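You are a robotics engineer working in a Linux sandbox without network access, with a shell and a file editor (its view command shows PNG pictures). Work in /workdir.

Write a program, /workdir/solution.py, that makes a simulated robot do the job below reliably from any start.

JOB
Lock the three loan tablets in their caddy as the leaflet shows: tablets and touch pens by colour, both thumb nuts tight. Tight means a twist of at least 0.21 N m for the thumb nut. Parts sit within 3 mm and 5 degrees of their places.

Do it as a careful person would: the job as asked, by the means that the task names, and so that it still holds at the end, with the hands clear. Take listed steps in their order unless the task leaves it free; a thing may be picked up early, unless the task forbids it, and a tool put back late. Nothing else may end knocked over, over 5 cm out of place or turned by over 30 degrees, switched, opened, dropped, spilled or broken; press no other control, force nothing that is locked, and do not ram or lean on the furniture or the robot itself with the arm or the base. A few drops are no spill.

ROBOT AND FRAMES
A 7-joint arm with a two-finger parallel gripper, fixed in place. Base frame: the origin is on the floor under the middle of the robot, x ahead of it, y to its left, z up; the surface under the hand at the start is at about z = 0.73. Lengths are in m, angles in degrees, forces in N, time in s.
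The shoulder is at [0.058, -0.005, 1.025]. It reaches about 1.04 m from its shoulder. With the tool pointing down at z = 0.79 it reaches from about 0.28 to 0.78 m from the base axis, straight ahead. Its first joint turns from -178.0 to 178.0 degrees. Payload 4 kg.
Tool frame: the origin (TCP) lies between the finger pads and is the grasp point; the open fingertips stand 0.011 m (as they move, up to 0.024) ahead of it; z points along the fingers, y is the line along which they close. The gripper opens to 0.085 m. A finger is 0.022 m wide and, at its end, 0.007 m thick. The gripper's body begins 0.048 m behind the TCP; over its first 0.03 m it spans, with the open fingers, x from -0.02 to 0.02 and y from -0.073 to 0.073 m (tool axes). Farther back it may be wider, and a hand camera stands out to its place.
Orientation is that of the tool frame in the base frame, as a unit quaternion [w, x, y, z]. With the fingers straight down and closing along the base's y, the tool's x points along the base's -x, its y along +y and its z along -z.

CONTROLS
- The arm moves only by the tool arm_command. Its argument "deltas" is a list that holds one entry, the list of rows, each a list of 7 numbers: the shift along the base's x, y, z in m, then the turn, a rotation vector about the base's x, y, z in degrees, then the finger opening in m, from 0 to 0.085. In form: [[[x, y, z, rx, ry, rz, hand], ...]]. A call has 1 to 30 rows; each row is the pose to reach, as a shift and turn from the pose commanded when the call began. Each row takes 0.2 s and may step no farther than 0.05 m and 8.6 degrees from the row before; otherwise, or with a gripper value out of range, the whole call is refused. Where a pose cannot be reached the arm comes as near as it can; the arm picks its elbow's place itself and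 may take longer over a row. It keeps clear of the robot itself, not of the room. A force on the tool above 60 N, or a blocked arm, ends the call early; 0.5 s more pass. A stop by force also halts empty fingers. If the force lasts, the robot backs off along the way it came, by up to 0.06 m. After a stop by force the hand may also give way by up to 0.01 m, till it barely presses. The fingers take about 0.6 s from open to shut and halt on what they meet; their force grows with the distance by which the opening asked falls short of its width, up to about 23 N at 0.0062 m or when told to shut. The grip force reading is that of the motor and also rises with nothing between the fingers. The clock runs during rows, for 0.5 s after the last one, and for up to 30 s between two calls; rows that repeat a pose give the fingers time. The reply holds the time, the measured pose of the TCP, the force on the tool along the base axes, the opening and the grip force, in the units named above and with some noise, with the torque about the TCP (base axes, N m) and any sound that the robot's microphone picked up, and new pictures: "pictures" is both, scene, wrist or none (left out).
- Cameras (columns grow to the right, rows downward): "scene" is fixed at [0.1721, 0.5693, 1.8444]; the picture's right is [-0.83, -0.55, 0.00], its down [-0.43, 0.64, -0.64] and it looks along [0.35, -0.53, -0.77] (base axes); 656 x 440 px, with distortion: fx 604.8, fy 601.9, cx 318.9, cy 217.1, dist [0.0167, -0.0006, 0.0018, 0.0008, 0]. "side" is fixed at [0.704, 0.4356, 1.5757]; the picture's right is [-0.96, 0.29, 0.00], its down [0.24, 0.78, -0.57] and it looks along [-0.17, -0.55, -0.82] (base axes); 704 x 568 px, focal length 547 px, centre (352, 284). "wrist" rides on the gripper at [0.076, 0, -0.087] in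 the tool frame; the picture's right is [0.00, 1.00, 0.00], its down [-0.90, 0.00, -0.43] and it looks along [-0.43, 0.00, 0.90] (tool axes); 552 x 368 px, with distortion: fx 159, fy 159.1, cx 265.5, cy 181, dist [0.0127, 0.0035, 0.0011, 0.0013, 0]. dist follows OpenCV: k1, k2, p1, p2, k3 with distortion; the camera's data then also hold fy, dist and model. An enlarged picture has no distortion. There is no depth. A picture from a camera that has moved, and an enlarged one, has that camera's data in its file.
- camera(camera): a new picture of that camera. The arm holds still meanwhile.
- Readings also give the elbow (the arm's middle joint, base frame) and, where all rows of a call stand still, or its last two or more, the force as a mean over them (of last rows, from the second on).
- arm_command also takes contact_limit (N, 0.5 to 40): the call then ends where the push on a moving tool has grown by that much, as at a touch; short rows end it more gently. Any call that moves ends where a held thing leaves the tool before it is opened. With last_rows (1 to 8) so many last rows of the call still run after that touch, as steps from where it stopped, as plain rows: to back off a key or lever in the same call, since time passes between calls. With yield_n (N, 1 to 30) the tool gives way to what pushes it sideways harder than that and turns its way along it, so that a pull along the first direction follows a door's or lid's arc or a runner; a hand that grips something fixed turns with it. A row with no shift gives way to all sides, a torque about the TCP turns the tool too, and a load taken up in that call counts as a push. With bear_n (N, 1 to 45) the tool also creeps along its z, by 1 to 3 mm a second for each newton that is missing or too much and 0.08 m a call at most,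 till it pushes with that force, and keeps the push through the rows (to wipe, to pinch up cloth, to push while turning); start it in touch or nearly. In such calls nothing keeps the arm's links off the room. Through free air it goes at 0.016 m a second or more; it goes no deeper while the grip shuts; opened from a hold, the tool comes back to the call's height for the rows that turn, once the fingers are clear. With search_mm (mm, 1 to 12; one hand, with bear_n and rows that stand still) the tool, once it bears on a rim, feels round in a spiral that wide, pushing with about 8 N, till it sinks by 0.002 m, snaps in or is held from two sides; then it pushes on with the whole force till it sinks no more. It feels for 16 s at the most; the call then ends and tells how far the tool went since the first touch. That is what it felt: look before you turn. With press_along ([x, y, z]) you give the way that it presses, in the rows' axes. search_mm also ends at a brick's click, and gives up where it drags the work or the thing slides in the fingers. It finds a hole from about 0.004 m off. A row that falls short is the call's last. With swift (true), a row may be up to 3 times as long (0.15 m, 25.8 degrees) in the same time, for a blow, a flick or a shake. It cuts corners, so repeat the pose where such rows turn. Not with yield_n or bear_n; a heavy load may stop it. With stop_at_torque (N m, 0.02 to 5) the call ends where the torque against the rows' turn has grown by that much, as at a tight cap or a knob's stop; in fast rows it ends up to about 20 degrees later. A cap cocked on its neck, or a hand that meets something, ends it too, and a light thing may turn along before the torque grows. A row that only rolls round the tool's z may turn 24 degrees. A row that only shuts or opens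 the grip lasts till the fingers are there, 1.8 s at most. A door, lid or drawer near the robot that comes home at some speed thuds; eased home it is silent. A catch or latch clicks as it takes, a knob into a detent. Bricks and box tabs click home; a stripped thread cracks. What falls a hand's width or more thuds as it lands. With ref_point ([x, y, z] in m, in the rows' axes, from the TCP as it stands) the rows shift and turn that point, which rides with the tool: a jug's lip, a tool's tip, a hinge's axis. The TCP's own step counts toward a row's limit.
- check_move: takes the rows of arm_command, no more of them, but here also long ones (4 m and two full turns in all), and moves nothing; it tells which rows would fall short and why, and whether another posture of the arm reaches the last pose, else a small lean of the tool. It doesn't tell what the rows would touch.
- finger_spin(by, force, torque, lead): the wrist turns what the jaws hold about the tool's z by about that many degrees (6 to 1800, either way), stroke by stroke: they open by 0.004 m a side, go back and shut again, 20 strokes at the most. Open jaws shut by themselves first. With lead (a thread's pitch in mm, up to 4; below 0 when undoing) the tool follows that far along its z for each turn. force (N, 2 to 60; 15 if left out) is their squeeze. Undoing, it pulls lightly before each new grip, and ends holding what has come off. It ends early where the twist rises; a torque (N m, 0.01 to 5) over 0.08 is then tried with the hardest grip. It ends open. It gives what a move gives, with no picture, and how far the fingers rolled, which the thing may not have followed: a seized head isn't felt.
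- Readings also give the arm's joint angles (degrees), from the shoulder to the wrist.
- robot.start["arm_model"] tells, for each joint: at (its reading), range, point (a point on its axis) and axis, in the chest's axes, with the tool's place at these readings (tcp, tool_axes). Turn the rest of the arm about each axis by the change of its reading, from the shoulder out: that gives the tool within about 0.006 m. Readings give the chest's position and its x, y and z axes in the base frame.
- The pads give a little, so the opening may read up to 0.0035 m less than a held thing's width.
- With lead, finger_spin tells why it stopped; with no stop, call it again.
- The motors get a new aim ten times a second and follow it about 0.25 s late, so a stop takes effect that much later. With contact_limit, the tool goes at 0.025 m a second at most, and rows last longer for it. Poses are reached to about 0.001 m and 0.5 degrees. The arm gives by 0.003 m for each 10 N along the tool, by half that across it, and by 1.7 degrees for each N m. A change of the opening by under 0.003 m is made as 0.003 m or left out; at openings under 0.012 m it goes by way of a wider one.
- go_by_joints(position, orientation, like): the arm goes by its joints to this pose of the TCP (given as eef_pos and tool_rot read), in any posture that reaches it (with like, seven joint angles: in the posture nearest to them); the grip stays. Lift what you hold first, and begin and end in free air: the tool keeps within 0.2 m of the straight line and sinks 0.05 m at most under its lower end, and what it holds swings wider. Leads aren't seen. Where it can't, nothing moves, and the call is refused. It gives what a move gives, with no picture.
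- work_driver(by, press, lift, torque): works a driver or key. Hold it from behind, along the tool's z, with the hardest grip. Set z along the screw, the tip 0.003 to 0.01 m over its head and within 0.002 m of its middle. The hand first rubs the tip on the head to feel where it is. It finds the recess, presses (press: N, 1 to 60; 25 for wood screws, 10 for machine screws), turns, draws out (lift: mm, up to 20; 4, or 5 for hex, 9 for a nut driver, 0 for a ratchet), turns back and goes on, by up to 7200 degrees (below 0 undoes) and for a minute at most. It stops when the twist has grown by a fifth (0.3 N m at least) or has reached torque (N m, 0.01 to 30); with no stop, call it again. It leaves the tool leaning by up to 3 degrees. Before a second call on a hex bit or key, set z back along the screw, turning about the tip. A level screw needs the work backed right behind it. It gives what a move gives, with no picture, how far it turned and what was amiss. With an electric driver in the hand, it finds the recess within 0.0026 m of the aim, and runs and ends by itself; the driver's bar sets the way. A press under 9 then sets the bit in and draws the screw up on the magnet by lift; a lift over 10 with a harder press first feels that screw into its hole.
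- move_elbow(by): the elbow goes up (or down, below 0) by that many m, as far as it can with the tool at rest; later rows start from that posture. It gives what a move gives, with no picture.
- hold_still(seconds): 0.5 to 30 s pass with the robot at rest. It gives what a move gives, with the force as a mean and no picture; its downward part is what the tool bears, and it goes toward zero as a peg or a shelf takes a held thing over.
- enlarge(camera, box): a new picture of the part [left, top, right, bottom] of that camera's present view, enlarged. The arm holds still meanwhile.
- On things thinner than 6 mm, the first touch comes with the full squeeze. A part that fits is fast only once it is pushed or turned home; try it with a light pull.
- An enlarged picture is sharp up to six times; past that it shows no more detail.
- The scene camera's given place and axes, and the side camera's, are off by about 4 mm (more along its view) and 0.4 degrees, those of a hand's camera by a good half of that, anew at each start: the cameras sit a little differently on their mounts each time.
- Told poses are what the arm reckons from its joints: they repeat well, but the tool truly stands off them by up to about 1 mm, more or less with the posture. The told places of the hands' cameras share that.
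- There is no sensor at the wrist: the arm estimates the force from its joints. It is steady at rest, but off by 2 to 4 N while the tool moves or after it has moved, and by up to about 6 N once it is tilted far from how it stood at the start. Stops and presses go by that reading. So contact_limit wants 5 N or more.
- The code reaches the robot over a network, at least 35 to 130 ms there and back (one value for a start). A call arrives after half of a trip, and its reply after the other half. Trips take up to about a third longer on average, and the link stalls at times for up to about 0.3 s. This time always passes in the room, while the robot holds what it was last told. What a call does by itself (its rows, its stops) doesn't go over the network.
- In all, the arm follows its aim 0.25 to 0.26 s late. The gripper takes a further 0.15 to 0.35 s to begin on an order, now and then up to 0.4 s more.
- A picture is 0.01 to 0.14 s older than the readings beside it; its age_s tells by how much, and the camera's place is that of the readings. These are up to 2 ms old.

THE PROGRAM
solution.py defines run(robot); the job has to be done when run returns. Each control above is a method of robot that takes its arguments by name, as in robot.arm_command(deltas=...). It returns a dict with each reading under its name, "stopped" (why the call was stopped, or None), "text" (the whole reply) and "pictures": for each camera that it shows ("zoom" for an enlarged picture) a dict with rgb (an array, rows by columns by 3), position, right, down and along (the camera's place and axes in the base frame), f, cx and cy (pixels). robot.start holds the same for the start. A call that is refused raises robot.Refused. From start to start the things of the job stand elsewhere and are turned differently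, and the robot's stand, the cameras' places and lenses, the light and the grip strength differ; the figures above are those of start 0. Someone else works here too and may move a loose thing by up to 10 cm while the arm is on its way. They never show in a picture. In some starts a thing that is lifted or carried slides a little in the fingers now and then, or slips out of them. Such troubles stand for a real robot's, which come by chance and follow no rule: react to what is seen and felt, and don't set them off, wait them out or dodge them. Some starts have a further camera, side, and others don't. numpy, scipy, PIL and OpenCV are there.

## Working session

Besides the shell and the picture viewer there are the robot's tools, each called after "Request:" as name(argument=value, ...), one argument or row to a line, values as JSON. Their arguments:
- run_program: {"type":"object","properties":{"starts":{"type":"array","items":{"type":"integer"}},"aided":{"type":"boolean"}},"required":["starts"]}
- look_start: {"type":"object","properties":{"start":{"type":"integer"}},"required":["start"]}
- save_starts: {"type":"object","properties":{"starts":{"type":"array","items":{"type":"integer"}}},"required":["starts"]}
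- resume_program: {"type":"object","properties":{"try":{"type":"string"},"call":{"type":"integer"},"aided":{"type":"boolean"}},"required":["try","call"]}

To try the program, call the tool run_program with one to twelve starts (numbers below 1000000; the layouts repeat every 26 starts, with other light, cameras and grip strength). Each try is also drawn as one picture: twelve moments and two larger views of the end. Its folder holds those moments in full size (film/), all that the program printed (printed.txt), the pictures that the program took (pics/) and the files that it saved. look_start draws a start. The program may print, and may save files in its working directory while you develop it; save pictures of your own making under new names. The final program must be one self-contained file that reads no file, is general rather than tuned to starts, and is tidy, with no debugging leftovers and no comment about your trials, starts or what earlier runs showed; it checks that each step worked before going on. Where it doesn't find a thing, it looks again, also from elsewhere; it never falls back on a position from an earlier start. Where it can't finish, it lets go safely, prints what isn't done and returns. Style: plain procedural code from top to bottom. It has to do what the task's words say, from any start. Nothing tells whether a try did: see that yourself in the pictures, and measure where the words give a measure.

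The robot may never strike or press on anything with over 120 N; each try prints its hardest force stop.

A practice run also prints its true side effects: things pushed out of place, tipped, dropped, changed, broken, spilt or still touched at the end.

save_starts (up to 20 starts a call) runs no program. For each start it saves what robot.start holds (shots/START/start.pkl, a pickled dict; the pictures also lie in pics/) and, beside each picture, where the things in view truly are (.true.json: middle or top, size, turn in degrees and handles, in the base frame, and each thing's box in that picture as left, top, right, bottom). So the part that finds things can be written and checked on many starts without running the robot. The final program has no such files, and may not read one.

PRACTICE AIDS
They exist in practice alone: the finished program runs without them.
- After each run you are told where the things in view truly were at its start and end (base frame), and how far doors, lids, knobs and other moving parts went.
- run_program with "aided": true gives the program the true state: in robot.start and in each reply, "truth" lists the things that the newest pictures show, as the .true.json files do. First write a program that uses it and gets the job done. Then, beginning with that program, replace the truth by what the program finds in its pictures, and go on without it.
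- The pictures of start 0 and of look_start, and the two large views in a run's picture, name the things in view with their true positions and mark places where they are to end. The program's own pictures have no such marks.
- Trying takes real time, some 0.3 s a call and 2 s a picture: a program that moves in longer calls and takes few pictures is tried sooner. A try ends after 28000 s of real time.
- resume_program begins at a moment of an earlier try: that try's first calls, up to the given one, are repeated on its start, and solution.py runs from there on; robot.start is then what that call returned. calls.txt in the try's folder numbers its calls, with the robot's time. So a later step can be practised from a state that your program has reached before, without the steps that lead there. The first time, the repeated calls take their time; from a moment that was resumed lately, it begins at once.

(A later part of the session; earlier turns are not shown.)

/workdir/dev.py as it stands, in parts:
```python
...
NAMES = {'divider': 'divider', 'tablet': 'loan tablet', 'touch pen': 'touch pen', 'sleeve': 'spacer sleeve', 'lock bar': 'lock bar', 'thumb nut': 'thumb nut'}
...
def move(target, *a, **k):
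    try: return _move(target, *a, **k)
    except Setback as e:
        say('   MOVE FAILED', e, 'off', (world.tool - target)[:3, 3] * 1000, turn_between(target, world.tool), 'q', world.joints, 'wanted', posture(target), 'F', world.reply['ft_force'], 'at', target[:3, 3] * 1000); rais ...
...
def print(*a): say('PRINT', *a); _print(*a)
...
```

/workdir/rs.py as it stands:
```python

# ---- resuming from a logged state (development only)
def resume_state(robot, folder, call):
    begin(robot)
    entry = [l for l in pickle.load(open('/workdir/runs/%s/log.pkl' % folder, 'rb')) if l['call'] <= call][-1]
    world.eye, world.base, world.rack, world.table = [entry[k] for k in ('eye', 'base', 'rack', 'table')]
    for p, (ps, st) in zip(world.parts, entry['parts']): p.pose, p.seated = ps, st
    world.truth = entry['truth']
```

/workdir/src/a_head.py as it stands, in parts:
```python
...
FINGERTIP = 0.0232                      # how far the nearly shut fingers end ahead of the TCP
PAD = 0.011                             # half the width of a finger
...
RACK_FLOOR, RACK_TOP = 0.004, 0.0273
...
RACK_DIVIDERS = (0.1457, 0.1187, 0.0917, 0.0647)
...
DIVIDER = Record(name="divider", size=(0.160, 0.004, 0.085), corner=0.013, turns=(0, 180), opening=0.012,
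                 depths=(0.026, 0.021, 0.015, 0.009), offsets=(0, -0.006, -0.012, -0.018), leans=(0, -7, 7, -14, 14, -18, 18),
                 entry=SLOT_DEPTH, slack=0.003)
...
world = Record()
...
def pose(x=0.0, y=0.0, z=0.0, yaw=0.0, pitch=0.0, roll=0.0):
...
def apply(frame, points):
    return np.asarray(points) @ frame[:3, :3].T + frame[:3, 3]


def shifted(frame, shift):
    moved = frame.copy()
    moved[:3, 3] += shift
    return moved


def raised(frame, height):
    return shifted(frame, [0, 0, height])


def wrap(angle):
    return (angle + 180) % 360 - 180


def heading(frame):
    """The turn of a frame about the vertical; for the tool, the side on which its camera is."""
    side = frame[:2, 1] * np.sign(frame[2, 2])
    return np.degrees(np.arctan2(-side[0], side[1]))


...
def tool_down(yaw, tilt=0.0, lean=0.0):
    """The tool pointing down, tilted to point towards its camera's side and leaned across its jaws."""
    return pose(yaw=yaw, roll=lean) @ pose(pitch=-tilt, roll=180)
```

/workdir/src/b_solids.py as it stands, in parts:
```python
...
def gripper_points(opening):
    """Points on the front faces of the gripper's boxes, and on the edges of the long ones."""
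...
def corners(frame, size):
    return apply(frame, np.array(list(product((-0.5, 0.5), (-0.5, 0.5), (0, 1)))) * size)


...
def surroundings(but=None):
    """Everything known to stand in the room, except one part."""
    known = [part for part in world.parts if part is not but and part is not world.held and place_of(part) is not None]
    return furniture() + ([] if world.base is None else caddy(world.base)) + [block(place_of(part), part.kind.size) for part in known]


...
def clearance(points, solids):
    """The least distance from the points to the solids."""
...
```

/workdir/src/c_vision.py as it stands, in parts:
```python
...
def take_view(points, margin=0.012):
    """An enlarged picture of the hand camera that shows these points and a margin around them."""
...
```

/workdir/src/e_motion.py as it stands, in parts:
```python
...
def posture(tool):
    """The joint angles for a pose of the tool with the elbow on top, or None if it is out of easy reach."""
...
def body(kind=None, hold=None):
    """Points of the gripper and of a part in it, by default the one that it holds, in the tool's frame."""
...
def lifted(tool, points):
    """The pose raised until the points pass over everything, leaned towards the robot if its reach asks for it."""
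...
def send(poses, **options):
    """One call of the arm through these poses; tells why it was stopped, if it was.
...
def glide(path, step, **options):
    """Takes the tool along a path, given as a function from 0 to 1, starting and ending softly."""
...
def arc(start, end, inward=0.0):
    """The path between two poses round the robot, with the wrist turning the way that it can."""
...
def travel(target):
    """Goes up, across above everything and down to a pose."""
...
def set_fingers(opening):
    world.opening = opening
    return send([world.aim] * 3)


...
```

```bash
cd /workdir && cat src/g_*.py dev.py
```

```text
# ---------------------------------------------------------------------------------- choosing a grip

def grip_poses(kind, tilt, depth, offset, lean):
    """The tool in a part's frame as it takes the part, and once the part has lined up with the pads."""
    sine = np.sin(np.radians(tilt))
    anchor = -0.012 * sine          # the point of the fingertip's edge that is over the offset
    height = kind.size[2] - depth + PAD * abs(sine) + anchor * sine + kind.opening / 2 * abs(np.sin(np.radians(lean)))
    return [pose(offset, 0, height) @ tool_down(0, tilt, roll) @ pose(-anchor, 0, -FINGERTIP) for roll in (lean, 0)]


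def ease(kind, frame, hold, rise, solids):
    """Rates a grip on a part that is to rise straight up from a pose.

    The rating is the room round the gripper in mm, up to 4, less a little for an awkward arm."""
    low, high = frame @ hold, raised(frame @ hold, rise)
    joints = posture(low)
    if joints is None or posture(high) is None:
        return -np.inf
    top = lifted(high, body(kind, hold))
    lean = norm(turn_between(high, top))
    if posture(top) is None:
        return -np.inf
    tools = [low] + [blend(high, top, share) for share in (0.15, 0.3, 0.5) if lean > 1]
    room_left = clearance(np.vstack([apply(tool, gripper_points(kind.opening)) for tool in tools]), solids)
    return 1000 * min(room_left, 0.004) - (joints[6] / 170) ** 2 - max(0, 20 - joints[5]) / 50 - lean / 30


def near(solids, frame):
    return [solid for solid in solids if clearance(raised(frame, 0.05)[None, :3, 3], [solid]) < 0.22]


def ease_in_caddy(part, turn, hold, solids):
    sweep = (0, -30, -60) if part.kind is NUT else (0,)
    return min(ease(part.kind, world.base @ part.seat @ pose(yaw=turn + more), hold, part.kind.entry + 0.012, solids) for more in sweep)


def choose_grip(part):
    """The grip that has most room both where the part stands and in the caddy."""
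    kind = part.kind
    at_start, at_seat = (near(surroundings(part), frame) for frame in (part.pose, world.base @ part.seat))

    def cost(choice):
        tilt, depth, offset, lean = choice
        return 0.015 * abs(tilt) + 3 * (1 - depth / kind.depths[0]) ** 2 + 60 * (kind.depths[0] - depth) + 35 * abs(offset) + 0.05 * abs(lean)

    best = Record(rating=-np.inf, ease=-np.inf)
    for choice in sorted(product((0, 8, -8, 16, -16, 24, 32, 40), kind.depths, kind.offsets, kind.leans), key=cost):
        if best.rating > 4 - cost(choice):
            break
        taking, hold = grip_poses(kind, *choice)
        starts = {turn: ease(kind, part.pose @ pose(yaw=turn), taking, DRAW_OUT, at_start) for turn in kind.turns}
        if max(starts.values()) - cost(choice) <= best.rating:
            continue
        seats = {turn: ease_in_caddy(part, turn, hold, at_seat) for turn in kind.turns}
        if kind is TABLET or part.seated:
            start = seat = max(kind.turns, key=lambda turn: min(starts[turn], seats[turn]))
        else:
            start, seat = max(starts, key=starts.get), max(seats, key=seats.get)
        least = min(starts[start], seats[seat])
        if least - cost(choice) > best.rating:
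            best = Record(rating=least - cost(choice), ease=least, choice=choice, start=start, seat=seat, taking=taking, hold=hold)
    if best.ease < 0.1:
        raise Setback("there is no room or reach to grip it")
    return best


# ------------------------------------------------------------------------------ taking and fitting

def holding(kind):
    return abs(world.gap - kind.size[1]) < 0.003


def carry_to(frame):
    """The pose of the tool that puts the held part into a pose."""
    return frame @ world.hold


def height_over(frame):
    """How far the held part is above a pose."""
    return world.tool[2, 3] - carry_to(frame)[2, 3]


def seat_of(part):
    """The pose that the held part is to have in the caddy."""
    return world.base @ part.seat @ pose(yaw=world.grip.seat)


def close_on(frame, tool):
    """Shuts the fingers on a part, and notes by how much the tool has missed its pose in the part's frame."""
    world.hold = shifted(world.grip.hold, (inv(frame) @ world.tool - tool)[:3, 3] * [1, 0, 1])
    set_fingers(0.0)


def grasp(part):
    """Grips a part after a last look between the fingers."""
    kind, grip = part.kind, choose_grip(part)
    rise = grip.choice[1] + 0.014
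    world.opening, world.grip = kind.opening, grip
    travel(raised(part.pose @ pose(yaw=grip.start) @ grip.taking, rise))
    view = take_view(top_of(kind, part.pose))
    found = fit_part(view, part, part.pose, blockers(view, part), 0.003, 0 if kind is DIVIDER else 0.004)
    if found.share > 0.55:
        part.pose = found.pose
    elif found.share < 0.3 and not part.seated:
        raise Setback("it is no longer where it was")
    frame = part.pose @ pose(yaw=grip.start)
    move(raised(frame @ grip.taking, rise - 0.008), 0.005)
    move(frame @ grip.taking, 0.004, contact_limit=8)
    close_on(frame, grip.taking)
    if world.gap < kind.size[1] - 0.003:
        raise Setback("the fingers shut on nothing")
    world.held = part


def lift(part):
    """Draws the held part up.  Leaning jaws are first centred on it, so that it does not jam in its slot."""
    _, depth, _, lean = world.grip.choice
    aside = 0.6 * depth * np.tan(np.radians(lean)) * (part.kind in PLATES)
    frame = part.pose @ pose(yaw=world.grip.start)
    stopped = glide(lambda share: raised(frame @ pose(0, aside * min(1, 6 * share)) @ world.grip.taking, share * DRAW_OUT), 0.005)
    if stopped or not holding(part.kind):
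        raise Setback(f"it did not come up flat between the fingers ({stopped})")
    move(lifted(world.aim, body()), 0.02)


def let_go():
    """Opens the fingers a little and draws them straight up."""
    kind, world.held = world.held.kind, None
    set_fingers(kind.opening)
    move(raised(world.aim, kind.depths[0] + 0.01), 0.01)
    move(lifted(world.aim, body()))


def push(poses, **options):
    """Takes the held part through poses until it meets something; tells whether it did."""
    stopped = send([carry_to(frame) for frame in poses], **options)
    if not holding(world.held.kind):
        raise Setback("it has left the fingers")
    return bool(stopped)


def lower(frame, step):
    """Lowers the held part towards a pose until it meets something; how far above the pose it then is."""
    glide(arc(world.aim, carry_to(frame)), step, contact_limit=8)
    if not holding(world.held.kind):
        raise Setback("it has left the fingers")
    return height_over(frame)


def wiggle_down(start, depth, across, along=0.0):
    """Lowers the held part from a pose by some depth, wiggling it so that it finds its opening."""
    phases = np.arange(1, 31) * np.pi / 3
    swell = np.minimum(1, np.minimum(phases, phases[-1] - phases) / np.pi)
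    return not push([raised(start @ pose(size * along * np.cos(phase), size * across * np.sin(phase)), -depth * phase / phases[-1])
                     for phase, size in zip(phases, swell)], contact_limit=12)


def slot_in(kind, seat):
    """Puts one corner of the held plate into its slot, draws it against the slot's end and lowers the rest."""
    half, slope = kind.size[0] / 2, np.degrees(0.0056 / kind.size[0])

    def cornered(depth, shift, share=1.0):
        return seat @ pose(shift - half, 0, SLOT_DEPTH - depth, pitch=-share * slope) @ pose(half)

    stations = [cornered(0.0035, 0.002), cornered(0.0035, -0.0022), cornered(0.011, -0.0018), cornered(0.013, 0, 0)]
    move(carry_to(cornered(-0.016, 0.002)), 0.004)
    if lower(cornered(-0.002, 0.002), 0.002) > 0.002 or not wiggle_down(cornered(-0.002, 0.002), 0.0055, 0.002):
        return
    if not push([blend(start, end, share) for start, end in zip(stations, stations[1:]) for share in np.linspace(0, 1, 8)[1:]], contact_limit=12):
        lower(seat, 0.002)


def square_up(part):
    """Stands the held plate on the caddy beside its slot, grips it anew and sees where its end is."""
    seat = seat_of(part)
    stand = raised(shifted(seat, world.base[:3, 1] * (0.009 if part.seat[1, 3] <= 0 else -0.009)), SLOT_DEPTH)
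    move(carry_to(raised(seat, SLOT_DEPTH + 0.022)), 0.004)
    move(carry_to(raised(stand, 0.022)), 0.004)
    lower(stand, 0.002)
    stand = stand @ pose((inv(stand) @ world.tool @ inv(world.hold))[0, 3])
    set_fingers(part.kind.opening)
    move(stand @ world.grip.hold, 0.003)
    close_on(stand, world.grip.hold)
    if not holding(part.kind):
        raise Setback("it has left the fingers")
    frame = world.tool @ inv(world.hold)
    view = take_view(top_of(part.kind, frame)[2:], 0.02)
    found = fit(view, plate_end(part.kind, part.colour or "light", seen_from(view, frame), 1)[0], frame, (0.01, 0, 0, 0, 0, 0), reach=0.007)
    if found.support > 0.7:
        world.hold = inv(found.pose) @ world.tool
    move(raised(world.aim, 0.016), 0.004)


def insert_plate(part):
    for shift in (0, 0, 0, 0.002, -0.002):
        slot_in(part.kind, seat_of(part) @ pose(shift))
        if height_over(seat_of(part)) < part.kind.slack:
            return
        square_up(part)
        if not track_base(0.0015):
            break
    raise Setback("it does not go into its slot")


def work_down(frame, entry):
    """Lowers the held part into a pose, wiggling it into its opening and past any ledge on the way."""
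    move(carry_to(raised(frame, entry + 0.016)), 0.004)
    left = entry + 0.002 + lower(raised(frame, entry + 0.002), 0.002)
    for _ in range(2):
        if left > 0.001 and wiggle_down(raised(frame, left), min(0.006, left), 0.0015, 0.0015):
            left = lower(frame, 0.003)
    for _ in range(4):
        if world.held.kind in (SLEEVE, BAR) and world.held.kind.slack < height_over(frame) < entry - 0.005:
            push([world.aim @ inv(world.hold)] * 3, search_mm=2, bear_n=6, press_along=[0, 0, -1])
    return height_over(frame)


def insert_peg(part):
    """Lowers a pen into its hole or a part over its post, trying along the pads where it lands on the rim."""
    kind = part.kind
    bottom = THREAD if kind is NUT else 0
    for shift in (0, 0.002, -0.002, 0.004, -0.004, 0.006, -0.006, 0.008, -0.008)[:9 if kind is PEN else 3]:
        if work_down(seat_of(part) @ pose(shift, 0, bottom), kind.entry - bottom) < kind.slack:
            return
    raise Setback("it does not go in")


def insert(part):
    """Brings the held part over its place and lowers it in."""
    for _ in range(2):
        travel(carry_to(raised(seat_of(part), part.kind.entry + 0.018)))
        if track_base(0.0015):
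            break
        find_base()
        if ease_in_caddy(part, world.grip.seat, world.hold, surroundings(part)) < 0.1:
            put_back(part)
            raise Setback("the base has been moved to where this grip does not do")
    (insert_plate if part.kind in PLATES else insert_peg)(part)
    part.seated, part.rise = True, np.clip(height_over(seat_of(part)), 0, THREAD) if part.kind is NUT else 0


def put_back(part):
    """Puts the held part down where it was taken from."""
    frame = part.pose @ pose(yaw=world.grip.start)
    travel(carry_to(raised(frame, DRAW_OUT + 0.01)))
    if part.kind.name in LOOSE_PATCHES:
        lower(frame, 0.002)
    else:
        work_down(frame, 0.026)
    let_go()


# -------------------------------------------------------------------------------- tightening a nut

def stroke_of(part):
    """The angles between which the tool has room and reach to turn round the nut's post."""
    seat, ends = world.base @ part.seat, []
    solids = near(surroundings(part), seat)
    for way in (5, -5):
        angle = world.grip.seat
        while abs(angle - world.grip.seat) < 80 and ease(NUT, seat @ pose(yaw=angle + way), world.hold, THREAD, solids) > 0.1:
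            angle += way
        ends.append(angle)
    return ends


def angle_round(seat, near_angle):
    """How the tool is turned round a post."""
    return near_angle + wrap(heading(inv(seat) @ world.aim @ inv(world.hold)) - near_angle)


def turn_round(seat, angle, height, **options):
    """Turns the tool round a post to an angle, as it goes to a height above the nut's seat.

    Tells whether the twist stopped it."""
    start = np.array([(world.aim - carry_to(seat))[2, 3], angle_round(seat, angle)])

    def path(share):
        rise, turn = start + share * ([height, angle] - start)
        return carry_to(seat @ pose(z=rise, yaw=turn))

    stopped = glide(path, 0.03, **options)
    if stopped and "torque" not in stopped:
        raise Setback(f"the hand was stopped as it turned ({stopped})")
    if norm((world.tool @ inv(world.hold) - seat)[:2, 3]) > 0.004:
        raise Setback("the post is no longer where it was")
    return bool(stopped)


def pads_slip(seat, start):
    """Turns the nut in small steps.  If it stays behind, the pads ride over its corners and the fingers part."""
    gaps = [world.gap]
    for step in range(6, 43, 6):
        turn_round(seat, start - step, 0)
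        gaps.append(world.gap)
    return (gaps - np.minimum.accumulate(gaps)).max() > 0.00055


def screw_down(part):
    """Turns the held nut down its post stroke by stroke.

    It is tight when it bears the twist, and again right at the start of the next stroke, or when it holds
    against the slipping pads of the hardest grip, which takes more.  The twist reads the worse the more the
    tool is tilted, so the limit is raised whenever it is reached by a nut that still has to be running free."""
    seat, (start, end) = world.base @ part.seat, stroke_of(part)
    limit, borne, slipping = TIGHT + 0.4 * abs(world.hold[2, 0]), False, False
    while part.rise > -0.005:
        angle = angle_round(seat, end)
        resisted = turn_round(seat, end, max(0, part.rise - PITCH * (angle - end) / 360), stop_at_torque=limit)
        stroke = angle - angle_round(seat, end)
        part.rise -= PITCH * max(stroke, 15) / 360
        if slipping or borne and resisted and stroke < 20:
            part.tight = True
            return
        borne = resisted and part.rise < 0.002
        if resisted and not borne:
            limit += 0.1
        set_fingers(NUT.opening)
        turn_round(seat, start, max(0, part.rise))
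        set_fingers(0.0)
        if not holding(NUT):
            raise Setback("it is no longer on its post")
        slipping = part.rise < 0 and not resisted and pads_slip(seat, start)
    raise Setback("it does not come tight")




# ---- development logging (not part of the final program)
import pickle, time, traceback
np.set_printoptions(precision=1, suppress=True, linewidth=200)
LOG = []
TRACK = 1
OUT = open('dev.txt', 'w')
def say(*a):
    OUT.write('%6.1f ' % getattr(world, 'clock', 0) + ' '.join(str(x) for x in a) + '\n'); OUT.flush()
def dif(a, b):
    d = inv(b) @ a; return np.r_[d[:3, 3] * 1000, np.degrees(np.arctan2(d[1, 0], d[0, 0]))]
NAMES = {'divider': 'divider', 'tablet': 'loan tablet', 'touch pen': 'touch pen', 'sleeve': 'spacer sleeve', 'lock bar': 'lock bar', 'thumb nut': 'thumb nut'}
def true_off(kind, frame):
    c = apply(frame, (0, 0, kind.size[2] / 2))
    ts = [t for t in world.truth or [] if t['name'] == NAMES[kind.name]]
    world.off = np.zeros(4)
    if not ts: return ''
    t = min(ts, key=lambda t: norm(t['centre'] - c))
    world.off = np.r_[(t['centre'] - c) @ frame[:3, :3] * 1000, t['tilt'] - np.degrees(np.arccos(min(1, frame[2, 2])))]
    return 'TRUE %s tilt %s' % ((t['centre'] - c) @ frame[:3, :3] * 1000, t['tilt'])
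class Spy:
    def __init__(self, robot): self.robot, self.start, self.Refused, self.n = robot, robot.start, robot.Refused, 0
    def __getattr__(self, name):
        def call(**kw):
            r = getattr(self.robot, name)(**kw); self.n += 1
            if 'clock' in r: world.clock = r['clock']; world.reply = r
            if r.get('truth') and name in ('enlarge', 'camera'): world.truth = r['truth']
            if 'heard' in r.get('text', ''): say('   SOUND #%d' % self.n, [l for l in r['text'].split('\n') if 'heard' in l])
            if TRACK and r.get('truth') and getattr(world, 'held', None) is not None and not world.held.seated and name == 'arm_command':
                c = r
                world.truth = c['truth']; note(r)
                text = true_off(world.held.kind, world.tool @ inv(world.hold)); now = world.off
                if TRACK > 1 or norm(now - getattr(world, 'was', 0 * now)) > 1.9:
                    say('      SLID #%d' % self.n, world.held.kind.name, [f.name for f in traceback.extract_stack() if f.name not in ('outer', 'call', 'send', 'glide')][-3:], 'z %.0f' % (1000 * world.tool[2, 3]), text, r['ft_force'], r['finger_gap'])
                    world.was = now
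            if getattr(world, 'held', None) is None: world.was = np.zeros(4)
            if name == 'enlarge': world.pic = r['pictures']['zoom']
            if r.get('stopped') or 'search_mm' in kw:
                say('   #%d' % self.n, name, [l for l in r['text'].split('\n') if not l.startswith(('clock', 'eef', 'tool_rot', 'ft_', 'finger_', 'joint', 'elbow', 'chest', 'truth'))][:4])
            return r
        return call
def spy(name, after=None, before=None):
    inner = globals()[name]
    def outer(*a, **k):
        if before: before(*a, **k)
        t = time.process_time()
        r = inner(*a, **k)
        world.took = time.process_time() - t
        if after: after(r, *a, **k)
        return r
    globals()[name] = outer
def _view(v, box):
    v.n = len(LOG); v.rgb = world.pic['rgb']
    stack = [f.name for f in traceback.extract_stack() if f.name not in ('outer', '_view', 'take_view', 'base_view', 'run', '<genexpr>', '<module>')]
    LOG.append(dict(tag='/'.join(stack[-2:]), rgb=world.pic['rgb'], lens=v.lens, tool=v.tool, eye=world.eye.copy(), gap=world.gap, truth=world.truth, call=world.robot.n, fits=[],
                    base=None if world.base is None else world.base.copy(), rack=world.rack, table=world.table, hold=world.hold, held=None if world.held is None else [p is world.held for p in world.parts].index(True),
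                    parts=[(p.pose, p.seated) for p in world.parts]))
spy('enlarged_view', _view)
def _fit(r, view, outline, frame, spread, solids=(), reach=0):
    LOG[view.n]['fits'].append((r.share, outline.astype(np.float32), r.pose, None if r.edges is None else (r.edges.pixels.astype(np.float32), misfit(r.edges, r.pose).astype(np.float32))))
    LOG[view.n]['fits'] = sorted(LOG[view.n]['fits'], key=lambda f: -f[0])[:4]
spy('fit', _fit)
spy('fit_base', lambda r, view, base, *a: say('   v%d base' % view.n, dif(r.pose, base), '%.2f' % r.share) if len(a) == 1 else None)
def _part(r, view, part, frame, solids, *a):
    kind = part.kind
    if solids: say('   v%d' % view.n, kind.name, dif(r.pose, frame), '%.2f' % r.share, true_off(kind, r.pose))
spy('fit_part', _part)
def _cal(r):
    e = inv(CAMERA_MOUNT) @ world.eye; f = norm(e[:3, 2])
    say('calibrated', e[:3, 3] * 1000, np.round(Rotation.from_matrix(e[:3, :3] / [1, 1, f]).as_rotvec(degrees=True), 2).tolist(), 'f %.2f%% table %.1f' % (100 * f - 100, 1000 * (world.table - TABLE)), 'cpu %.1f' % world.took)
spy('calibrate', _cal)
spy('find_base', lambda r: say('base', world.base[:3, 3] * 1000, round(heading(world.base), 1), 'cpu %.1f' % world.took))
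spy('find_rack', lambda r: say('rack', world.rack[:3, 3] * 1000, round(heading(world.rack), 1), 'cpu %.1f' % world.took))
spy('spot_rack', lambda r, view: say('   v%d spot rack' % view.n, r is not None))
spy('spot_base', lambda r, view: say('   v%d spot base %.2f' % (view.n, r.share)))
spy('spot_loose', lambda r, view, part: say('   v%d spot' % view.n, part.kind.name, [(round(float(f.share), 2), (f.pose[:2, 3] * 1000).astype(int).tolist()) for f in r[:4]]))
spy('choose_grip', lambda g, part: say('  grip', g.choice, g.start, g.seat, 'ease %.1f cpu %.1f' % (g.ease, world.took)))
spy('install', before=lambda part: say('INSTALL', part.kind.name, part.colour, part.seat[:2, 3] * 1000, 'call', world.robot.n))
spy('grasp', lambda r, part: say('  taken gap', world.gap, 'hold', (world.hold - world.grip.hold)[:3, 3] * 1000, 'F', world.reply['finger_force'], 'call', world.robot.n))
spy('lower', lambda r, frame, step: say('   lowered, left %.1f' % (1000 * r), (inv(frame) @ world.tool @ inv(world.hold))[:2, 3] * 1000, 'F', world.reply['ft_force'], 'call', world.robot.n))
def _base(r, *a):
    if world.held is not None: say('   held', true_off(world.held.kind, world.tool @ inv(world.hold)), 'q', world.joints)
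spy('track_base', _base)
spy('slot_in', lambda r, kind, seat: say('  slot_in', r, 'left %.1f' % (1000 * height_over(seat))))
spy('wiggle_down', lambda r, start, depth, *a: say('   wiggled, left %.1f' % (1000 * (world.tool[2, 3] - carry_to(start)[2, 3] + depth)), r, world.reply['ft_force']))
spy('square_up', lambda r, part: say('  SQUARED', (world.hold - world.grip.hold)[:3, 3] * 1000, true_off(part.kind, world.tool @ inv(world.hold))))
spy('pads_slip', lambda r, seat, *a: say('  SLIP', r))
def nut_truth(seat):
    T = world.reply.get('truth')
    if not T: return ''
    n = [t for t in T if t['name'] == 'thumb nut' and norm(t['centre'] - seat[:3, 3]) < 0.03]; b = [t for t in T if t['name'] == 'caddy base']
    return 'nut %s base %s' % ([(t['yaw'], t['centre'][2]) for t in n], [(t['centre'][:2], t['yaw']) for t in b])
spy('stroke_of', lambda r, part: say('  stroke', r))
spy('turn_round', lambda r, seat, angle, height, **k: say('   turned to %.0f h %.1f' % (angle_round(seat, angle), 1000 * height), 'FIRED' if r else '-', round(float(k.get('stop_at_torque', 0)), 2), world.reply['ft_force'], world.gap, nut_truth(seat), 'q', np.round(world.joints).astype(int).tolist()) if world.opening == 0 else say('   back to %.0f' % angle_round(seat, angle), (inv(seat) @ world.tool @ inv(world.hold))[:3, 3] * 1000, world.reply['ft_force'], nut_truth(seat), 'q', np.round(world.joints).astype(int).tolist(), world.reply['elbow']))
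def stroke_end(): return getattr(world, 'ends', (0, 999))[1]
spy('stroke_of', lambda r, part: setattr(world, 'ends', r))
_move = move
def move(target, *a, **k):
    try: return _move(target, *a, **k)
    except Setback as e:
        say('   MOVE FAILED', e, 'off', (world.tool - target)[:3, 3] * 1000, turn_between(target, world.tool), 'q', world.joints, 'wanted', posture(target), 'F', world.reply['ft_force'], 'at', target[:3, 3] * 1000); raise
def _letgo():
    world.last = world.held
    world.truth = world.reply.get('truth')
    if world.held.seated: say('   before release', true_off(world.held.kind, world.base @ world.held.seat))
def _letgone(r):
    world.truth = world.reply.get('truth')
    if world.last.seated: say('   after release', true_off(world.last.kind, world.base @ world.last.seat))
spy('let_go', _letgone, _letgo)
spy('put_back', before=lambda part: say('  PUT BACK'))
_print = print
def print(*a): say('PRINT', *a); _print(*a)
_run = run
def run(robot):
    world.truth = robot.start.get('truth')
    try: _run(Spy(robot))
    except Exception: print(traceback.format_exc()[-900:])
    say('END'); pickle.dump(LOG, open('log.pkl', 'wb'))
```

```bash
cd /workdir && grep -h "^DROP divider" runs/038_start*/printed.txt; cat tstray.py; cat lv.py; cat build.sh; ls runs | tail -30
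```

```text
DROP divider 1 h 186 views 16 home [  0. 118.] at [-11.9 136.1  29.8] yaw 140 tilt 90
DROP divider 3 h 35 views 25 home [ 0.3 64.8] at [-0.7 89.  29.2] yaw -180 tilt 90
DROP divider 1 h 187 views 15 home [  0.1 118.2] at [  2.7 139.4  29.8] yaw -177 tilt 90
DROP divider 2 h 51 views 20 home [-0.1 91.6] at [  3.9 114.2  29.9] yaw 57 tilt 90
DROP divider 1 h 186 views 17 home [ -0.3 118.9] at [-24.3 143.5  29.8] yaw -169 tilt 90
DROP divider 0 h 35 views 10 home [  0.3 145.8] at [ -0.3 161.1  38.7] yaw -0 tilt 76
DROP divider 2 h 187 views 20 home [-0.2 92.3] at [-43.4 113.   30.1] yaw -88 tilt 90
from lv import *
import re
from multiprocessing import Pool
def cases(pattern):
    for d in sorted(glob.glob(pattern)):
        for l in open(d+'/printed.txt'):
            m=re.match(r'DROP .* (\d+) h .* views (\d+) .* at \[([^\]]*)\] yaw \S+ tilt (\d+)',l)
            if m: yield d,int(m.group(1)),int(m.group(2)),np.array([float(x) for x in m.group(3).split()])/1000,int(m.group(4))
def one(c):
    d,idx,n,at,tilt=c; L=logged(d); V=[restore(L[k]) for k in range(n,n+4)]; part=world.parts[idx]; t=time.time()
    F=spot_stray(part,V); at=apply(world.rack,at); at[2]+=0
    out='%s %s tilt %d:'%(d[5:],part.kind.name,tilt)
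    for f in F[:1]+[f for f in F if norm(f.pose[:3,3]-F[0].pose[:3,3])>.12][:1]:
        out+=' | %s tilt %.0f sh %.2f su %.2f'%(np.round((apply(f.pose,(0,0,part.kind.size[2]/2))-at)*1000,1),np.degrees(np.arccos(f.pose[2,2])),f.share,f.support)
    if len(sys.argv)>2:
        ims=[]
        for v in V:
            g=evidence(v,part); im=cv2.resize((v.rgb[:,:,::-1]*(0.5+g[:,:,None]*.9)).astype(np.uint8),None,fx=2,fy=2)
            if F: draw(v,silhouette(part,seen_from(v,F[0].pose)),F[0].pose,blockers(v,part),im=im)
            ims.append(im)
        return out,ims
    return out+' %.0fs'%(time.time()-t),[]
if __name__=='__main__':
    C=list(cases('runs/%s*'%sys.argv[1]))
    if len(sys.argv)>2: C=[c for c in C if '%s:%d'%(c[0].split('start')[1],c[1]) in sys.argv[2].split(',')]
    ims=[]
    with Pool(2) as P:
        for o,i in P.imap(one,C): print(o,flush=True); ims+=i
    if ims: tile(ims,'pics/t.png',4,300)
"""lv.py RUN view[,view..] [cols] [height] [nofit]: shows logged views with their best fit"""
from off import *
def logged(d):
    if not d.startswith('runs'): d=glob.glob('runs/%03d_start%s'%(int(d.split(':')[0]),d.split(':')[1] if ':' in d else '*'))[0]
    return pickle.load(open(d+'/log.pkl','rb'))
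def restore(l):
    reset(); world.eye,world.gap,world.base,world.rack,world.table,world.hold=[l[k] for k in ('eye','gap','base','rack','table','hold')]
    for p,(ps,st) in zip(world.parts,l['parts']): p.pose,p.seated=ps,st
    world.held=None if l['held'] is None else world.parts[l['held']]
    return Record(light=cv2.GaussianBlur((l['rgb'].astype(np.float32)/255)**2.2,(0,0),.8),rgb=l['rgb'],lens=l['lens'],tool=l['tool'])
def show(l,n,fits=True):
    v=restore(l); im=cv2.resize(v.rgb[:,:,::-1],None,fx=2,fy=2,interpolation=cv2.INTER_CUBIC)
    if fits and l['fits']:
        s,o,f,e=l['fits'][0]; draw(v,o,f,col=(255,128,0),im=im)
        if e is not None:
            for q,m in zip(*e): cv2.circle(im,(int((2*q[0]+.5)*8),int((2*q[1]+.5)*8)),8,(0,255,0) if abs(m)<.0005 else (0,0,255),-1,cv2.LINE_AA,3)
    cv2.putText(im,'%s %s %s'%(n,l['tag'],'%.2f'%l['fits'][0][0] if l['fits'] else ''),(5,30),0,1,(0,255,255),2)
    return im
if __name__=='__main__':
    ims=[]
    for spec in sys.argv[1].split('+'):
        r,ns=spec.split('/'); L=logged(r)
        for n in ns.split(','):
            for k in (range(int(n.split('-')[0]),int(n.split('-')[1])+1) if '-' in n else [int(n)]): ims.append(show(L[k],k,len(sys.argv)<5))
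    tile(ims,'pics/t.png',int(sys.argv[2]) if len(sys.argv)>2 else 3,int(sys.argv[3]) if len(sys.argv)>3 else 400)
#!/bin/sh
# build.sh [extra files]: joins src/*.py (and dev files) into solution.py
cd /workdir && cat src/[a-z]_*.py "$@" > solution.py && python3 -m py_compile solution.py && wc -l solution.py
035_start22
035_start3
035_start39
035_start40
036_start39
037_start10
038_start0
038_start1
038_start11
038_start12
038_start13
038_start2
038_start4
038_start5
038_start6
038_start7
038_start8
038_start9
039_start52
039_start53
039_start54
039_start55
039_start58
039_start59
039_start66
039_start68
039_start70
039_start73
039_start74
039_start77
```

```bash
cd /workdir && grep -H "^DROP divider" runs/038_start*/printed.txt | cut -c1-70; python3 lv.py 38:11/16,17+38:13/15,16+38:9/20,21+38:8/10,11+38:4/20,21+38:6/17,18 4 300 nofit; grep -l "left the fingers\|did not come up" runs/*/printed.txt
```

```text
runs/038_start1/printed.txt:DROP divider 1 h 186 views 16 home [  0. 1
runs/038_start11/printed.txt:DROP divider 3 h 35 views 25 home [ 0.3 6
runs/038_start13/printed.txt:DROP divider 1 h 187 views 15 home [  0.1
runs/038_start4/printed.txt:DROP divider 2 h 51 views 20 home [-0.1 91
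runs/038_start6/printed.txt:DROP divider 1 h 186 views 17 home [ -0.3 
runs/038_start8/printed.txt:DROP divider 0 h 35 views 10 home [  0.3 1
runs/038_start9/printed.txt:DROP divider 2 h 187 views 20 home [-0.2 9
runs/039_start77/printed.txt
```

View /workdir/pics/t.png

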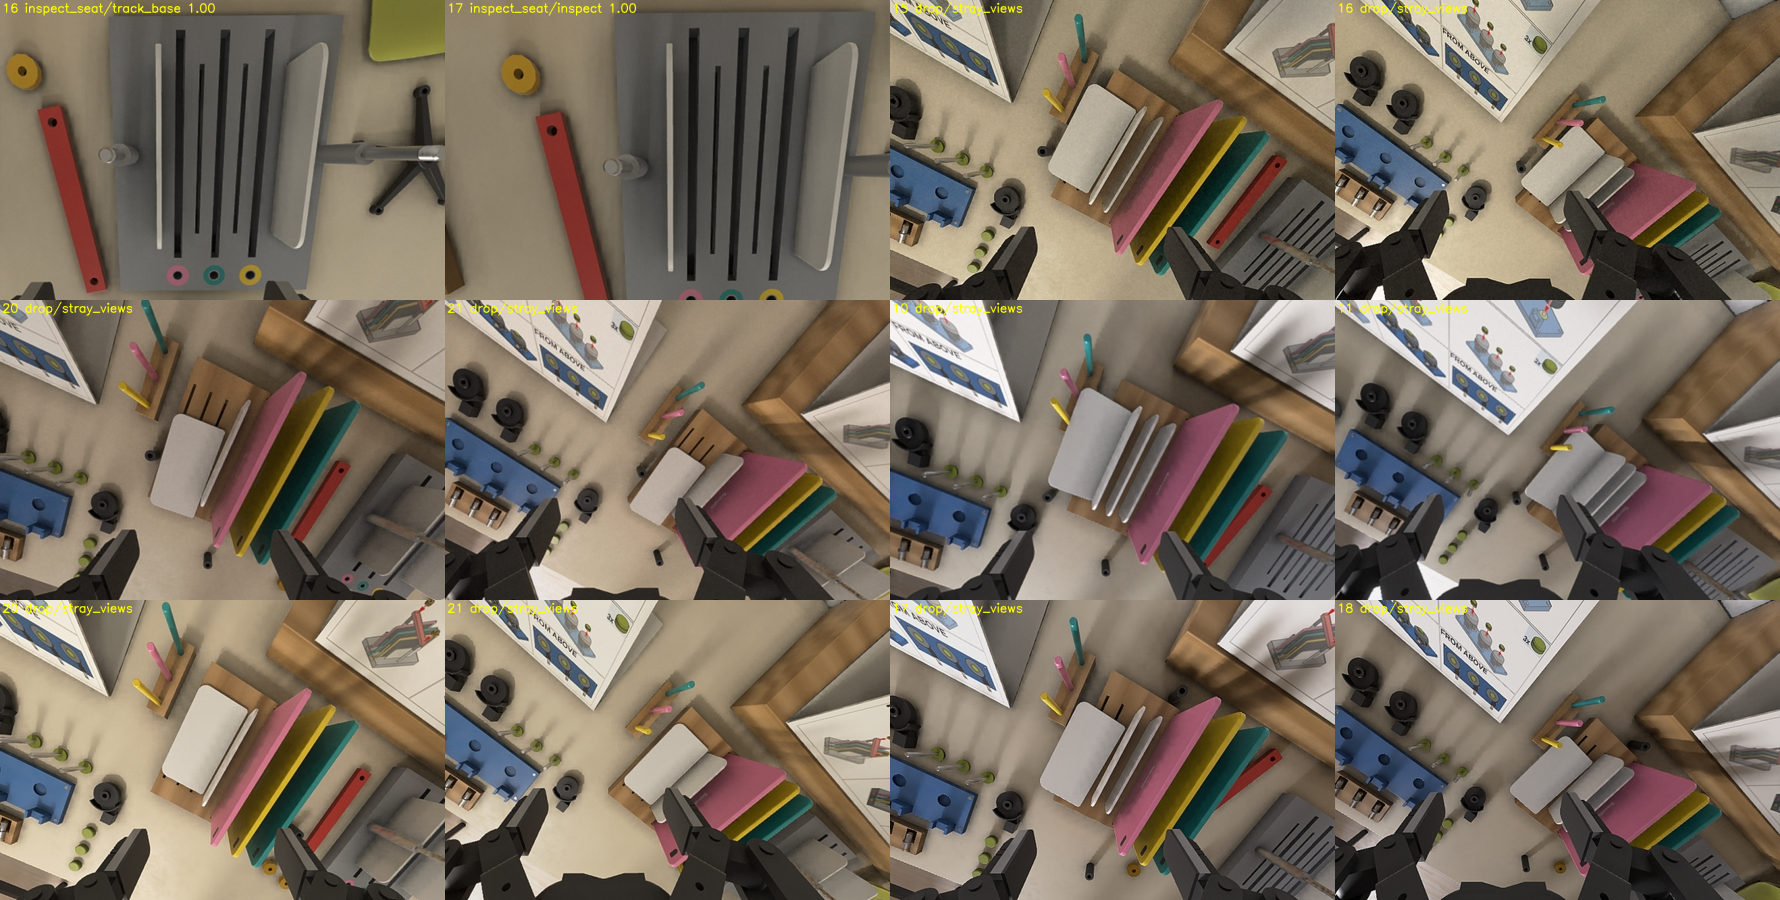

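```bash
cd /workdir
cat > x.py <<'E'
def truth_of(kind, near_point):
    T = [t for t in world.reply['truth'] if t['name'] == NAMES[kind.name]]
    if not T: return 'unseen'
    t = min(T, key=lambda t: norm(t['centre'] - near_point))
    return 'at %s yaw %.1f tilt %s' % (apply(inv(world.rack), t['centre']) * 1000, wrap(t['yaw'] - heading(world.rack) + 90), t['tilt'])
def snap(tag):
    r = world.robot.camera(camera='side') if 'side' in world.robot.start['pictures'] else world.robot.camera(camera='scene')
def rep(tag, p):
    send([world.aim] * 3)
    print(tag, truth_of(DIVIDER, p), 'F', np.array(world.reply['ft_force']) @ world.rack[:3, :3], 'gap', world.gap, 'tool', apply(inv(world.rack), world.tool[:3, 3]) * 1000)
def _run(robot):
    resume_state(robot, '038_start13', 58)
    part = world.parts[1]; home = part.pose if part.pose is not None else world.rack @ pose(0, RACK_DIVIDERS[1], RACK_FLOOR)
    part.pose = None
    print('rack', world.rack[:3, 3] * 1000, heading(world.rack))
    face = world.rack @ pose(0.0027, 0.1394, 0.0318)
    p = face[:3, 3]
    def tips(frame, opening, depth): return frame @ tool_down(0, 10) @ pose(PAD * 0.8, 0, depth - (FINGERTIP - 1.7 * opening ** 2))
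    world.opening = 0.03
    at = face @ pose(-0.03, 0.0, yaw=0)
    travel(tips(raised(at, 0.015), 0.03, 0)); rep('over', p)
    print(glide(arc(world.aim, tips(at, 0.03, 0.003)), 0.002, contact_limit=8)); rep('pressed', p)
    goal = shifted(tips(at, 0.03, 0.003), world.rack[:3, :3] @ [-0.045, -0.005, 0])
    print(glide(arc(world.aim, goal), 0.004, contact_limit=15)); rep('dragged', p)
    move(raised(world.aim, 0.02)); rep('up', p)
    move(lifted(world.aim, body()))
    print('call', robot.n)
E
sh build.sh dev.py rs.py x.py
```

```text
1719 solution.py
```

Request:
resume_program(
  try="038_start13",
  call=58,
  aided=true,
)

```text
start 13: the program ran to its end; ended at 168 s after 12 calls; force stops 0; side effects: none; picture: runs/040_start13/film.png
truly, at the start (base frame, m): caddy base middle [0.656, -0.109, 0.815], turned -91.0 degrees; loan tablet middle [0.655, 0.183, 0.803], turned -90.0 degrees; loan tablet middle [0.655, 0.215, 0.803], turned -90.0 degrees; loan tablet middle [0.655, 0.248, 0.803], turned -90.0 degrees; divider middle [0.655, 0.28, 0.776], turned -90.0 degrees; divider middle [0.655, 0.307, 0.776], turned -90.0 degrees; divider middle [0.655, 0.334, 0.776], turned -90.0 degrees; divider middle [0.655, 0.361, 0.776], turned -90.0 degrees; touch pen middle [0.68, 0.42, 0.789], turned -90.0 degrees; touch pen middle [0.72, 0.42, 0.789], turned -90.0 degrees; touch pen middle [0.76, 0.42, 0.789], turned -90.0 degrees; lock bar middle [0.703, 0.034, 0.736], turned 2.0 degrees; spacer sleeve middle [0.605, 0.416, 0.748], turned 63.0 degrees; spacer sleeve middle [0.614, 0.127, 0.748], turned -135.0 degrees; thumb nut middle [0.529, 0.126, 0.737], turned 39.0 degrees; thumb nut middle [0.536, 0.068, 0.737], turned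 -92.0 degrees
truly, at the end (base frame, m): caddy base middle [0.655, -0.109, 0.815], turned -91.0 degrees; loan tablet middle [0.655, 0.183, 0.803], turned -90.0 degrees; loan tablet middle [0.655, 0.215, 0.803], turned -90.0 degrees; loan tablet middle [0.655, 0.248, 0.803], turned -90.0 degrees; divider middle [0.655, 0.28, 0.776], turned -90.0 degrees; divider middle [0.654, 0.307, 0.777], turned -90.0 degrees; divider middle [0.653, 0.358, 0.76], turned 90.0 degrees; divider middle [0.669, -0.169, 0.778], turned -91.0 degrees; touch pen middle [0.68, 0.42, 0.789], turned -90.0 degrees; touch pen middle [0.72, 0.42, 0.789], turned -90.0 degrees; touch pen middle [0.76, 0.42, 0.789], turned -90.0 degrees; lock bar middle [0.703, 0.034, 0.736], turned 2.0 degrees; spacer sleeve middle [0.605, 0.416, 0.748], turned 63.0 degrees; spacer sleeve middle [0.614, 0.127, 0.748], turned -135.0 degrees; thumb nut middle [0.529, 0.126, 0.737], turned 39.0 degrees; thumb nut middle [0.536, 0.068, 0.737], turned -92.0 degrees
rack [655.1 216.6 730.2] -0.08082622797839575
over at [  2.7 139.4  29.8] yaw -176.9 tilt 90 F [1.7 0.3 0.9] gap 0.03 tool [-22.4 139.2  69.2]
stopped in row 17: the force on the tool changed by as much as was asked; the commanded pose now lies on the row's line, as far along as the tool got
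pressed at [  2.7 139.4  29.8] yaw -168.9 tilt 90 F [-0.8  3.8  0.9] gap 0.0297 tool [-21.7 141.   57.1]
None
dragged at [ -2.3 141.4  29.8] yaw -176.9 tilt 90 F [6.3 6.1 4.9] gap 0.0292 tool [-64.2 138.4  56.9]
up at [ -2.3 141.4  29.8] yaw -179.9 tilt 90 F [ 0.3  0.8 -0.3] gap 0.03 tool [-66.3 135.9  73. ]
call 12
```

```bash
cd /workdir && python3 - <<'E'
s=open('x.py').read()
i=s.index("    world.opening = 0.03")
s=s[:i]+'''    world.opening = 0.0
    at = face @ pose(-0.0, 0.004, yaw=0)
    travel(tips(raised(at, 0.015), 0.0, 0)); rep('over', p)
    print(glide(arc(world.aim, tips(at, 0.0, 0.003)), 0.002, contact_limit=8)); rep('pressed', p)
    goal = shifted(tips(at, 0.0, 0.002), world.rack[:3, :3] @ [-0.045, -0.005, 0])
    print(glide(arc(world.aim, goal), 0.004, contact_limit=25)); rep('dragged', p)
    goal = goal @ pose(yaw=15)
    print(glide(arc(world.aim, goal), 0.004, contact_limit=25)); rep('turned', p)
    move(raised(world.aim, 0.02)); rep('up', p)
    move(lifted(world.aim, body()))
    take_view(corners(face, (0.3, 0.2, 0.1)))
    print('call', robot.n)
'''
open('x.py','w').write(s)
E
sh build.sh dev.py rs.py x.py
```

```text
1722 solution.py
```

Request:
resume_program(
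  try="038_start13",
  call=58,
  aided=true,
)

```text
start 13: the program ran to its end; ended at 171 s after 15 calls; force stops 0; side effects: none; picture: runs/041_start13/film.png
truly, at the start (base frame, m): caddy base middle [0.656, -0.109, 0.815], turned -91.0 degrees; loan tablet middle [0.655, 0.183, 0.803], turned -90.0 degrees; loan tablet middle [0.655, 0.215, 0.803], turned -90.0 degrees; loan tablet middle [0.655, 0.248, 0.803], turned -90.0 degrees; divider middle [0.655, 0.28, 0.776], turned -90.0 degrees; divider middle [0.655, 0.307, 0.776], turned -90.0 degrees; divider middle [0.655, 0.334, 0.776], turned -90.0 degrees; divider middle [0.655, 0.361, 0.776], turned -90.0 degrees; touch pen middle [0.68, 0.42, 0.789], turned -90.0 degrees; touch pen middle [0.72, 0.42, 0.789], turned -90.0 degrees; touch pen middle [0.76, 0.42, 0.789], turned -90.0 degrees; lock bar middle [0.703, 0.034, 0.736], turned 2.0 degrees; spacer sleeve middle [0.605, 0.416, 0.748], turned 63.0 degrees; spacer sleeve middle [0.614, 0.127, 0.748], turned -135.0 degrees; thumb nut middle [0.529, 0.126, 0.737], turned 39.0 degrees; thumb nut middle [0.536, 0.068, 0.737], turned -92.0 degrees
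truly, at the end (base frame, m): caddy base middle [0.655, -0.109, 0.815], turned -91.0 degrees; loan tablet middle [0.655, 0.183, 0.803], turned -90.0 degrees; loan tablet middle [0.655, 0.215, 0.803], turned -90.0 degrees; loan tablet middle [0.655, 0.248, 0.803], turned -90.0 degrees; divider middle [0.655, 0.28, 0.776], turned -90.0 degrees; divider middle [0.655, 0.307, 0.776], turned -90.0 degrees; divider middle [0.653, 0.355, 0.76], turned 90.0 degrees; divider middle [0.669, -0.169, 0.778], turned -91.0 degrees; touch pen middle [0.68, 0.42, 0.789], turned -90.0 degrees; touch pen middle [0.72, 0.42, 0.789], turned -90.0 degrees; touch pen middle [0.76, 0.42, 0.789], turned -90.0 degrees; lock bar middle [0.703, 0.034, 0.736], turned 2.0 degrees; spacer sleeve middle [0.605, 0.416, 0.748], turned 63.0 degrees; spacer sleeve middle [0.614, 0.127, 0.748], turned -135.0 degrees; thumb nut middle [0.529, 0.126, 0.737], turned 39.0 degrees; thumb nut middle [0.536, 0.068, 0.737], turned -92.0 degrees
rack [655.1 216.6 730.2] -0.08082622797839575
over at [  2.7 139.4  29.8] yaw -176.9 tilt 90 F [1.7 0.3 2.7] gap 0.0 tool [  7.2 143.3  70.5]
None
pressed at [  2.7 139.4  29.8] yaw -172.9 tilt 90 F [-1.5  0.7  5.2] gap 0.0 tool [  7.7 144.1  57.2]
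None
dragged at [ -2.3 138.4  29.8] yaw -163.9 tilt 90 F [4.3 0.2 5.5] gap 0.0 tool [-33.1 138.5  57.2]
None
turned at [ -2.3 138.4  29.8] yaw -159.9 tilt 90 F [ 4.8 -1.6  9.1] gap 0.0 tool [-35.1 136.7  57.3]
up at [ -2.3 138.4  29.8] yaw -179.9 tilt 90 F [-0.4  2.2 -2.2] gap 0.0 tool [-37.9 137.3  73.1]
call 15
```

```bash
cd /workdir && python3 - <<'E'
s=open('x.py').read()
i=s.index("    world.opening = 0.0")
s=s[:i]+'''    face = face @ pose(yaw=1.5)
    W = 0.030
    def scoop(lean, tilt, opening, s, x=-0.025):
        # the lower pad's face touches the plate's lower corner s behind its tip
        return face @ pose(x, 0.0425, -0.004) @ pose(roll=-lean) @ pose(0, -opening / 2) @ tool_down(0, tilt) @ pose(0, 0, s - (FINGERTIP - 1.7 * opening ** 2))
    solids = surroundings(part)
    for lean in (30, 35, 40, 45):
        print(lean, [(tilt, round(1000 * clearance(apply(scoop(lean, tilt, W, 0.012), gripper_points(W)), solids), 1), posture(scoop(lean, tilt, W, 0.012)) is not None) for tilt in (0, 10, 20, 30)])
    lean, tilt = 35, 20
    world.opening = W
    T = scoop(lean, tilt, W, 0.012)
    back = -T[:3, 2] * 0 + (face @ pose(roll=-lean))[:3, 2]
    out = (face @ pose(roll=-lean))[:3, 1]
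    travel(shifted(T, 0.025 * back + 0.002 * out)); rep('over', p)
    print(glide(arc(world.aim, shifted(T, 0.001 * out)), 0.002, contact_limit=8)); rep('around', p); snap('a')
    set_fingers(0.0); rep('shut', p); snap('b')
    foot = face @ pose(0, -0.0425, -0.004)
    start = world.aim.copy()
    for angle in range(10, 61, 10):
        a = np.radians(angle)
        glide(arc(world.aim, shifted(start, foot[:3, :3] @ [0, 0.075 * (np.cos(a) - 1) * 0.5, 0.075 * np.sin(a)])), 0.003); rep('raised %d' % angle, p)
        if angle % 20 == 0: snap('c')
    print('call', robot.n)
'''
open('x.py','w').write(s)
E
sh build.sh dev.py rs.py x.py
```

```text
1733 solution.py
```

Request:
resume_program(
  try="038_start13",
  call=58,
  aided=true,
)

```text
start 13: the program ran to its end; ended at 181 s after 25 calls; force stops 0; side effects: caddy divider2 is still touched; picture: runs/042_start13/film.png
truly, at the start (base frame, m): caddy base middle [0.656, -0.109, 0.815], turned -91.0 degrees; loan tablet middle [0.655, 0.183, 0.803], turned -90.0 degrees; loan tablet middle [0.655, 0.215, 0.803], turned -90.0 degrees; loan tablet middle [0.655, 0.248, 0.803], turned -90.0 degrees; divider middle [0.655, 0.28, 0.776], turned -90.0 degrees; divider middle [0.655, 0.307, 0.776], turned -90.0 degrees; divider middle [0.655, 0.334, 0.776], turned -90.0 degrees; divider middle [0.655, 0.361, 0.776], turned -90.0 degrees; touch pen middle [0.68, 0.42, 0.789], turned -90.0 degrees; touch pen middle [0.72, 0.42, 0.789], turned -90.0 degrees; touch pen middle [0.76, 0.42, 0.789], turned -90.0 degrees; lock bar middle [0.703, 0.034, 0.736], turned 2.0 degrees; spacer sleeve middle [0.605, 0.416, 0.748], turned 63.0 degrees; spacer sleeve middle [0.614, 0.127, 0.748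], turned -135.0 degrees; thumb nut middle [0.529, 0.126, 0.737], turned 39.0 degrees; thumb nut middle [0.536, 0.068, 0.737], turned -92.0 degrees
truly, at the end (base frame, m): caddy base middle [0.655, -0.109, 0.815], turned -91.0 degrees; loan tablet middle [0.655, 0.183, 0.803], turned -90.0 degrees; loan tablet middle [0.655, 0.215, 0.803], turned -90.0 degrees; loan tablet middle [0.655, 0.248, 0.803], turned -90.0 degrees; divider middle [0.655, 0.28, 0.776], turned -90.0 degrees; divider middle [0.655, 0.307, 0.776], turned -90.0 degrees; divider middle [0.66, 0.344, 0.802], turned -89.0 degrees; divider middle [0.669, -0.169, 0.778], turned -91.0 degrees; touch pen middle [0.68, 0.42, 0.789], turned -90.0 degrees; touch pen middle [0.72, 0.42, 0.789], turned -90.0 degrees; touch pen middle [0.76, 0.42, 0.789], turned -90.0 degrees; lock bar middle [0.703, 0.034, 0.736], turned 2.0 degrees; spacer sleeve middle [0.605, 0.416, 0.748], turned 63.0 degrees; spacer sleeve middle [0.614, 0.127, 0.748], turned -135.0 degrees; thumb nut middle [0.529, 0.126, 0.737], turned 39.0 degrees; thumb nut middle [0.536, 0.068, 0.737], turned -92.0 degrees
rack [655.1 216.6 730.2] -0.08082622797839575
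30 [(0, np.float64(0.0), False), (10, np.float64(3.6), False), (20, np.float64(2.5), True), (30, np.float64(1.7), True)]
35 [(0, np.float64(0.4), False), (10, np.float64(6.5), False), (20, np.float64(5.4), True), (30, np.float64(4.7), True)]
40 [(0, np.float64(2.8), False), (10, np.float64(6.3), False), (20, np.float64(8.3), False), (30, np.float64(7.6), True)]
45 [(0, np.float64(0.0), False), (10, np.float64(0.0), False), (20, np.float64(11.1), False), (30, np.float64(10.5), True)]
over at [  2.7 139.4  29.8] yaw -176.9 tilt 90 F [0.6 0.2 1.4] gap 0.03 tool [-26.5 189.7  62.7]
None
around at [  2.7 138.4  29.8] yaw -167.9 tilt 90 F [-1.   1.   1.2] gap 0.03 tool [-26.1 175.   43.4]
shut at [  2.7 136.4  33.8] yaw -0.9 tilt 84 F [-0.6  1.6  7.9] gap 0.0224 tool [-26.4 176.2  51.1]
raised 10 at [  2.7 134.4  39.8] yaw -0.9 tilt 75 F [0.6 2.6 6.7] gap 0.0173 tool [-26.3 175.4  61.8]
raised 20 at [  3.7 132.4  46.8] yaw 0.1 tilt 65 F [0.9 0.8 5.2] gap 0.0132 tool [-26.2 172.   74.1]
raised 30 at [  3.7 132.4  52.8] yaw 0.1 tilt 55 F [0.7 0.  6.2] gap 0.0097 tool [-25.9 170.2  86.2]
raised 40 at [  3.7 132.4  58.8] yaw 0.1 tilt 45 F [0.5 0.6 4.7] gap 0.0065 tool [-26.5 166.7  96.5]
raised 50 at [  3.7 134.4  62.8] yaw 0.1 tilt 37 F [0.4 0.3 0.9] gap 0.0043 tool [-25.9 164.1 103.1]
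raised 60 at [  4.7 127.4  71.8] yaw 1.1 tilt 36 F [ 0.5  0.8 -2.6] gap 0.0041 tool [-26.  157.2 112.9]
call 25
```

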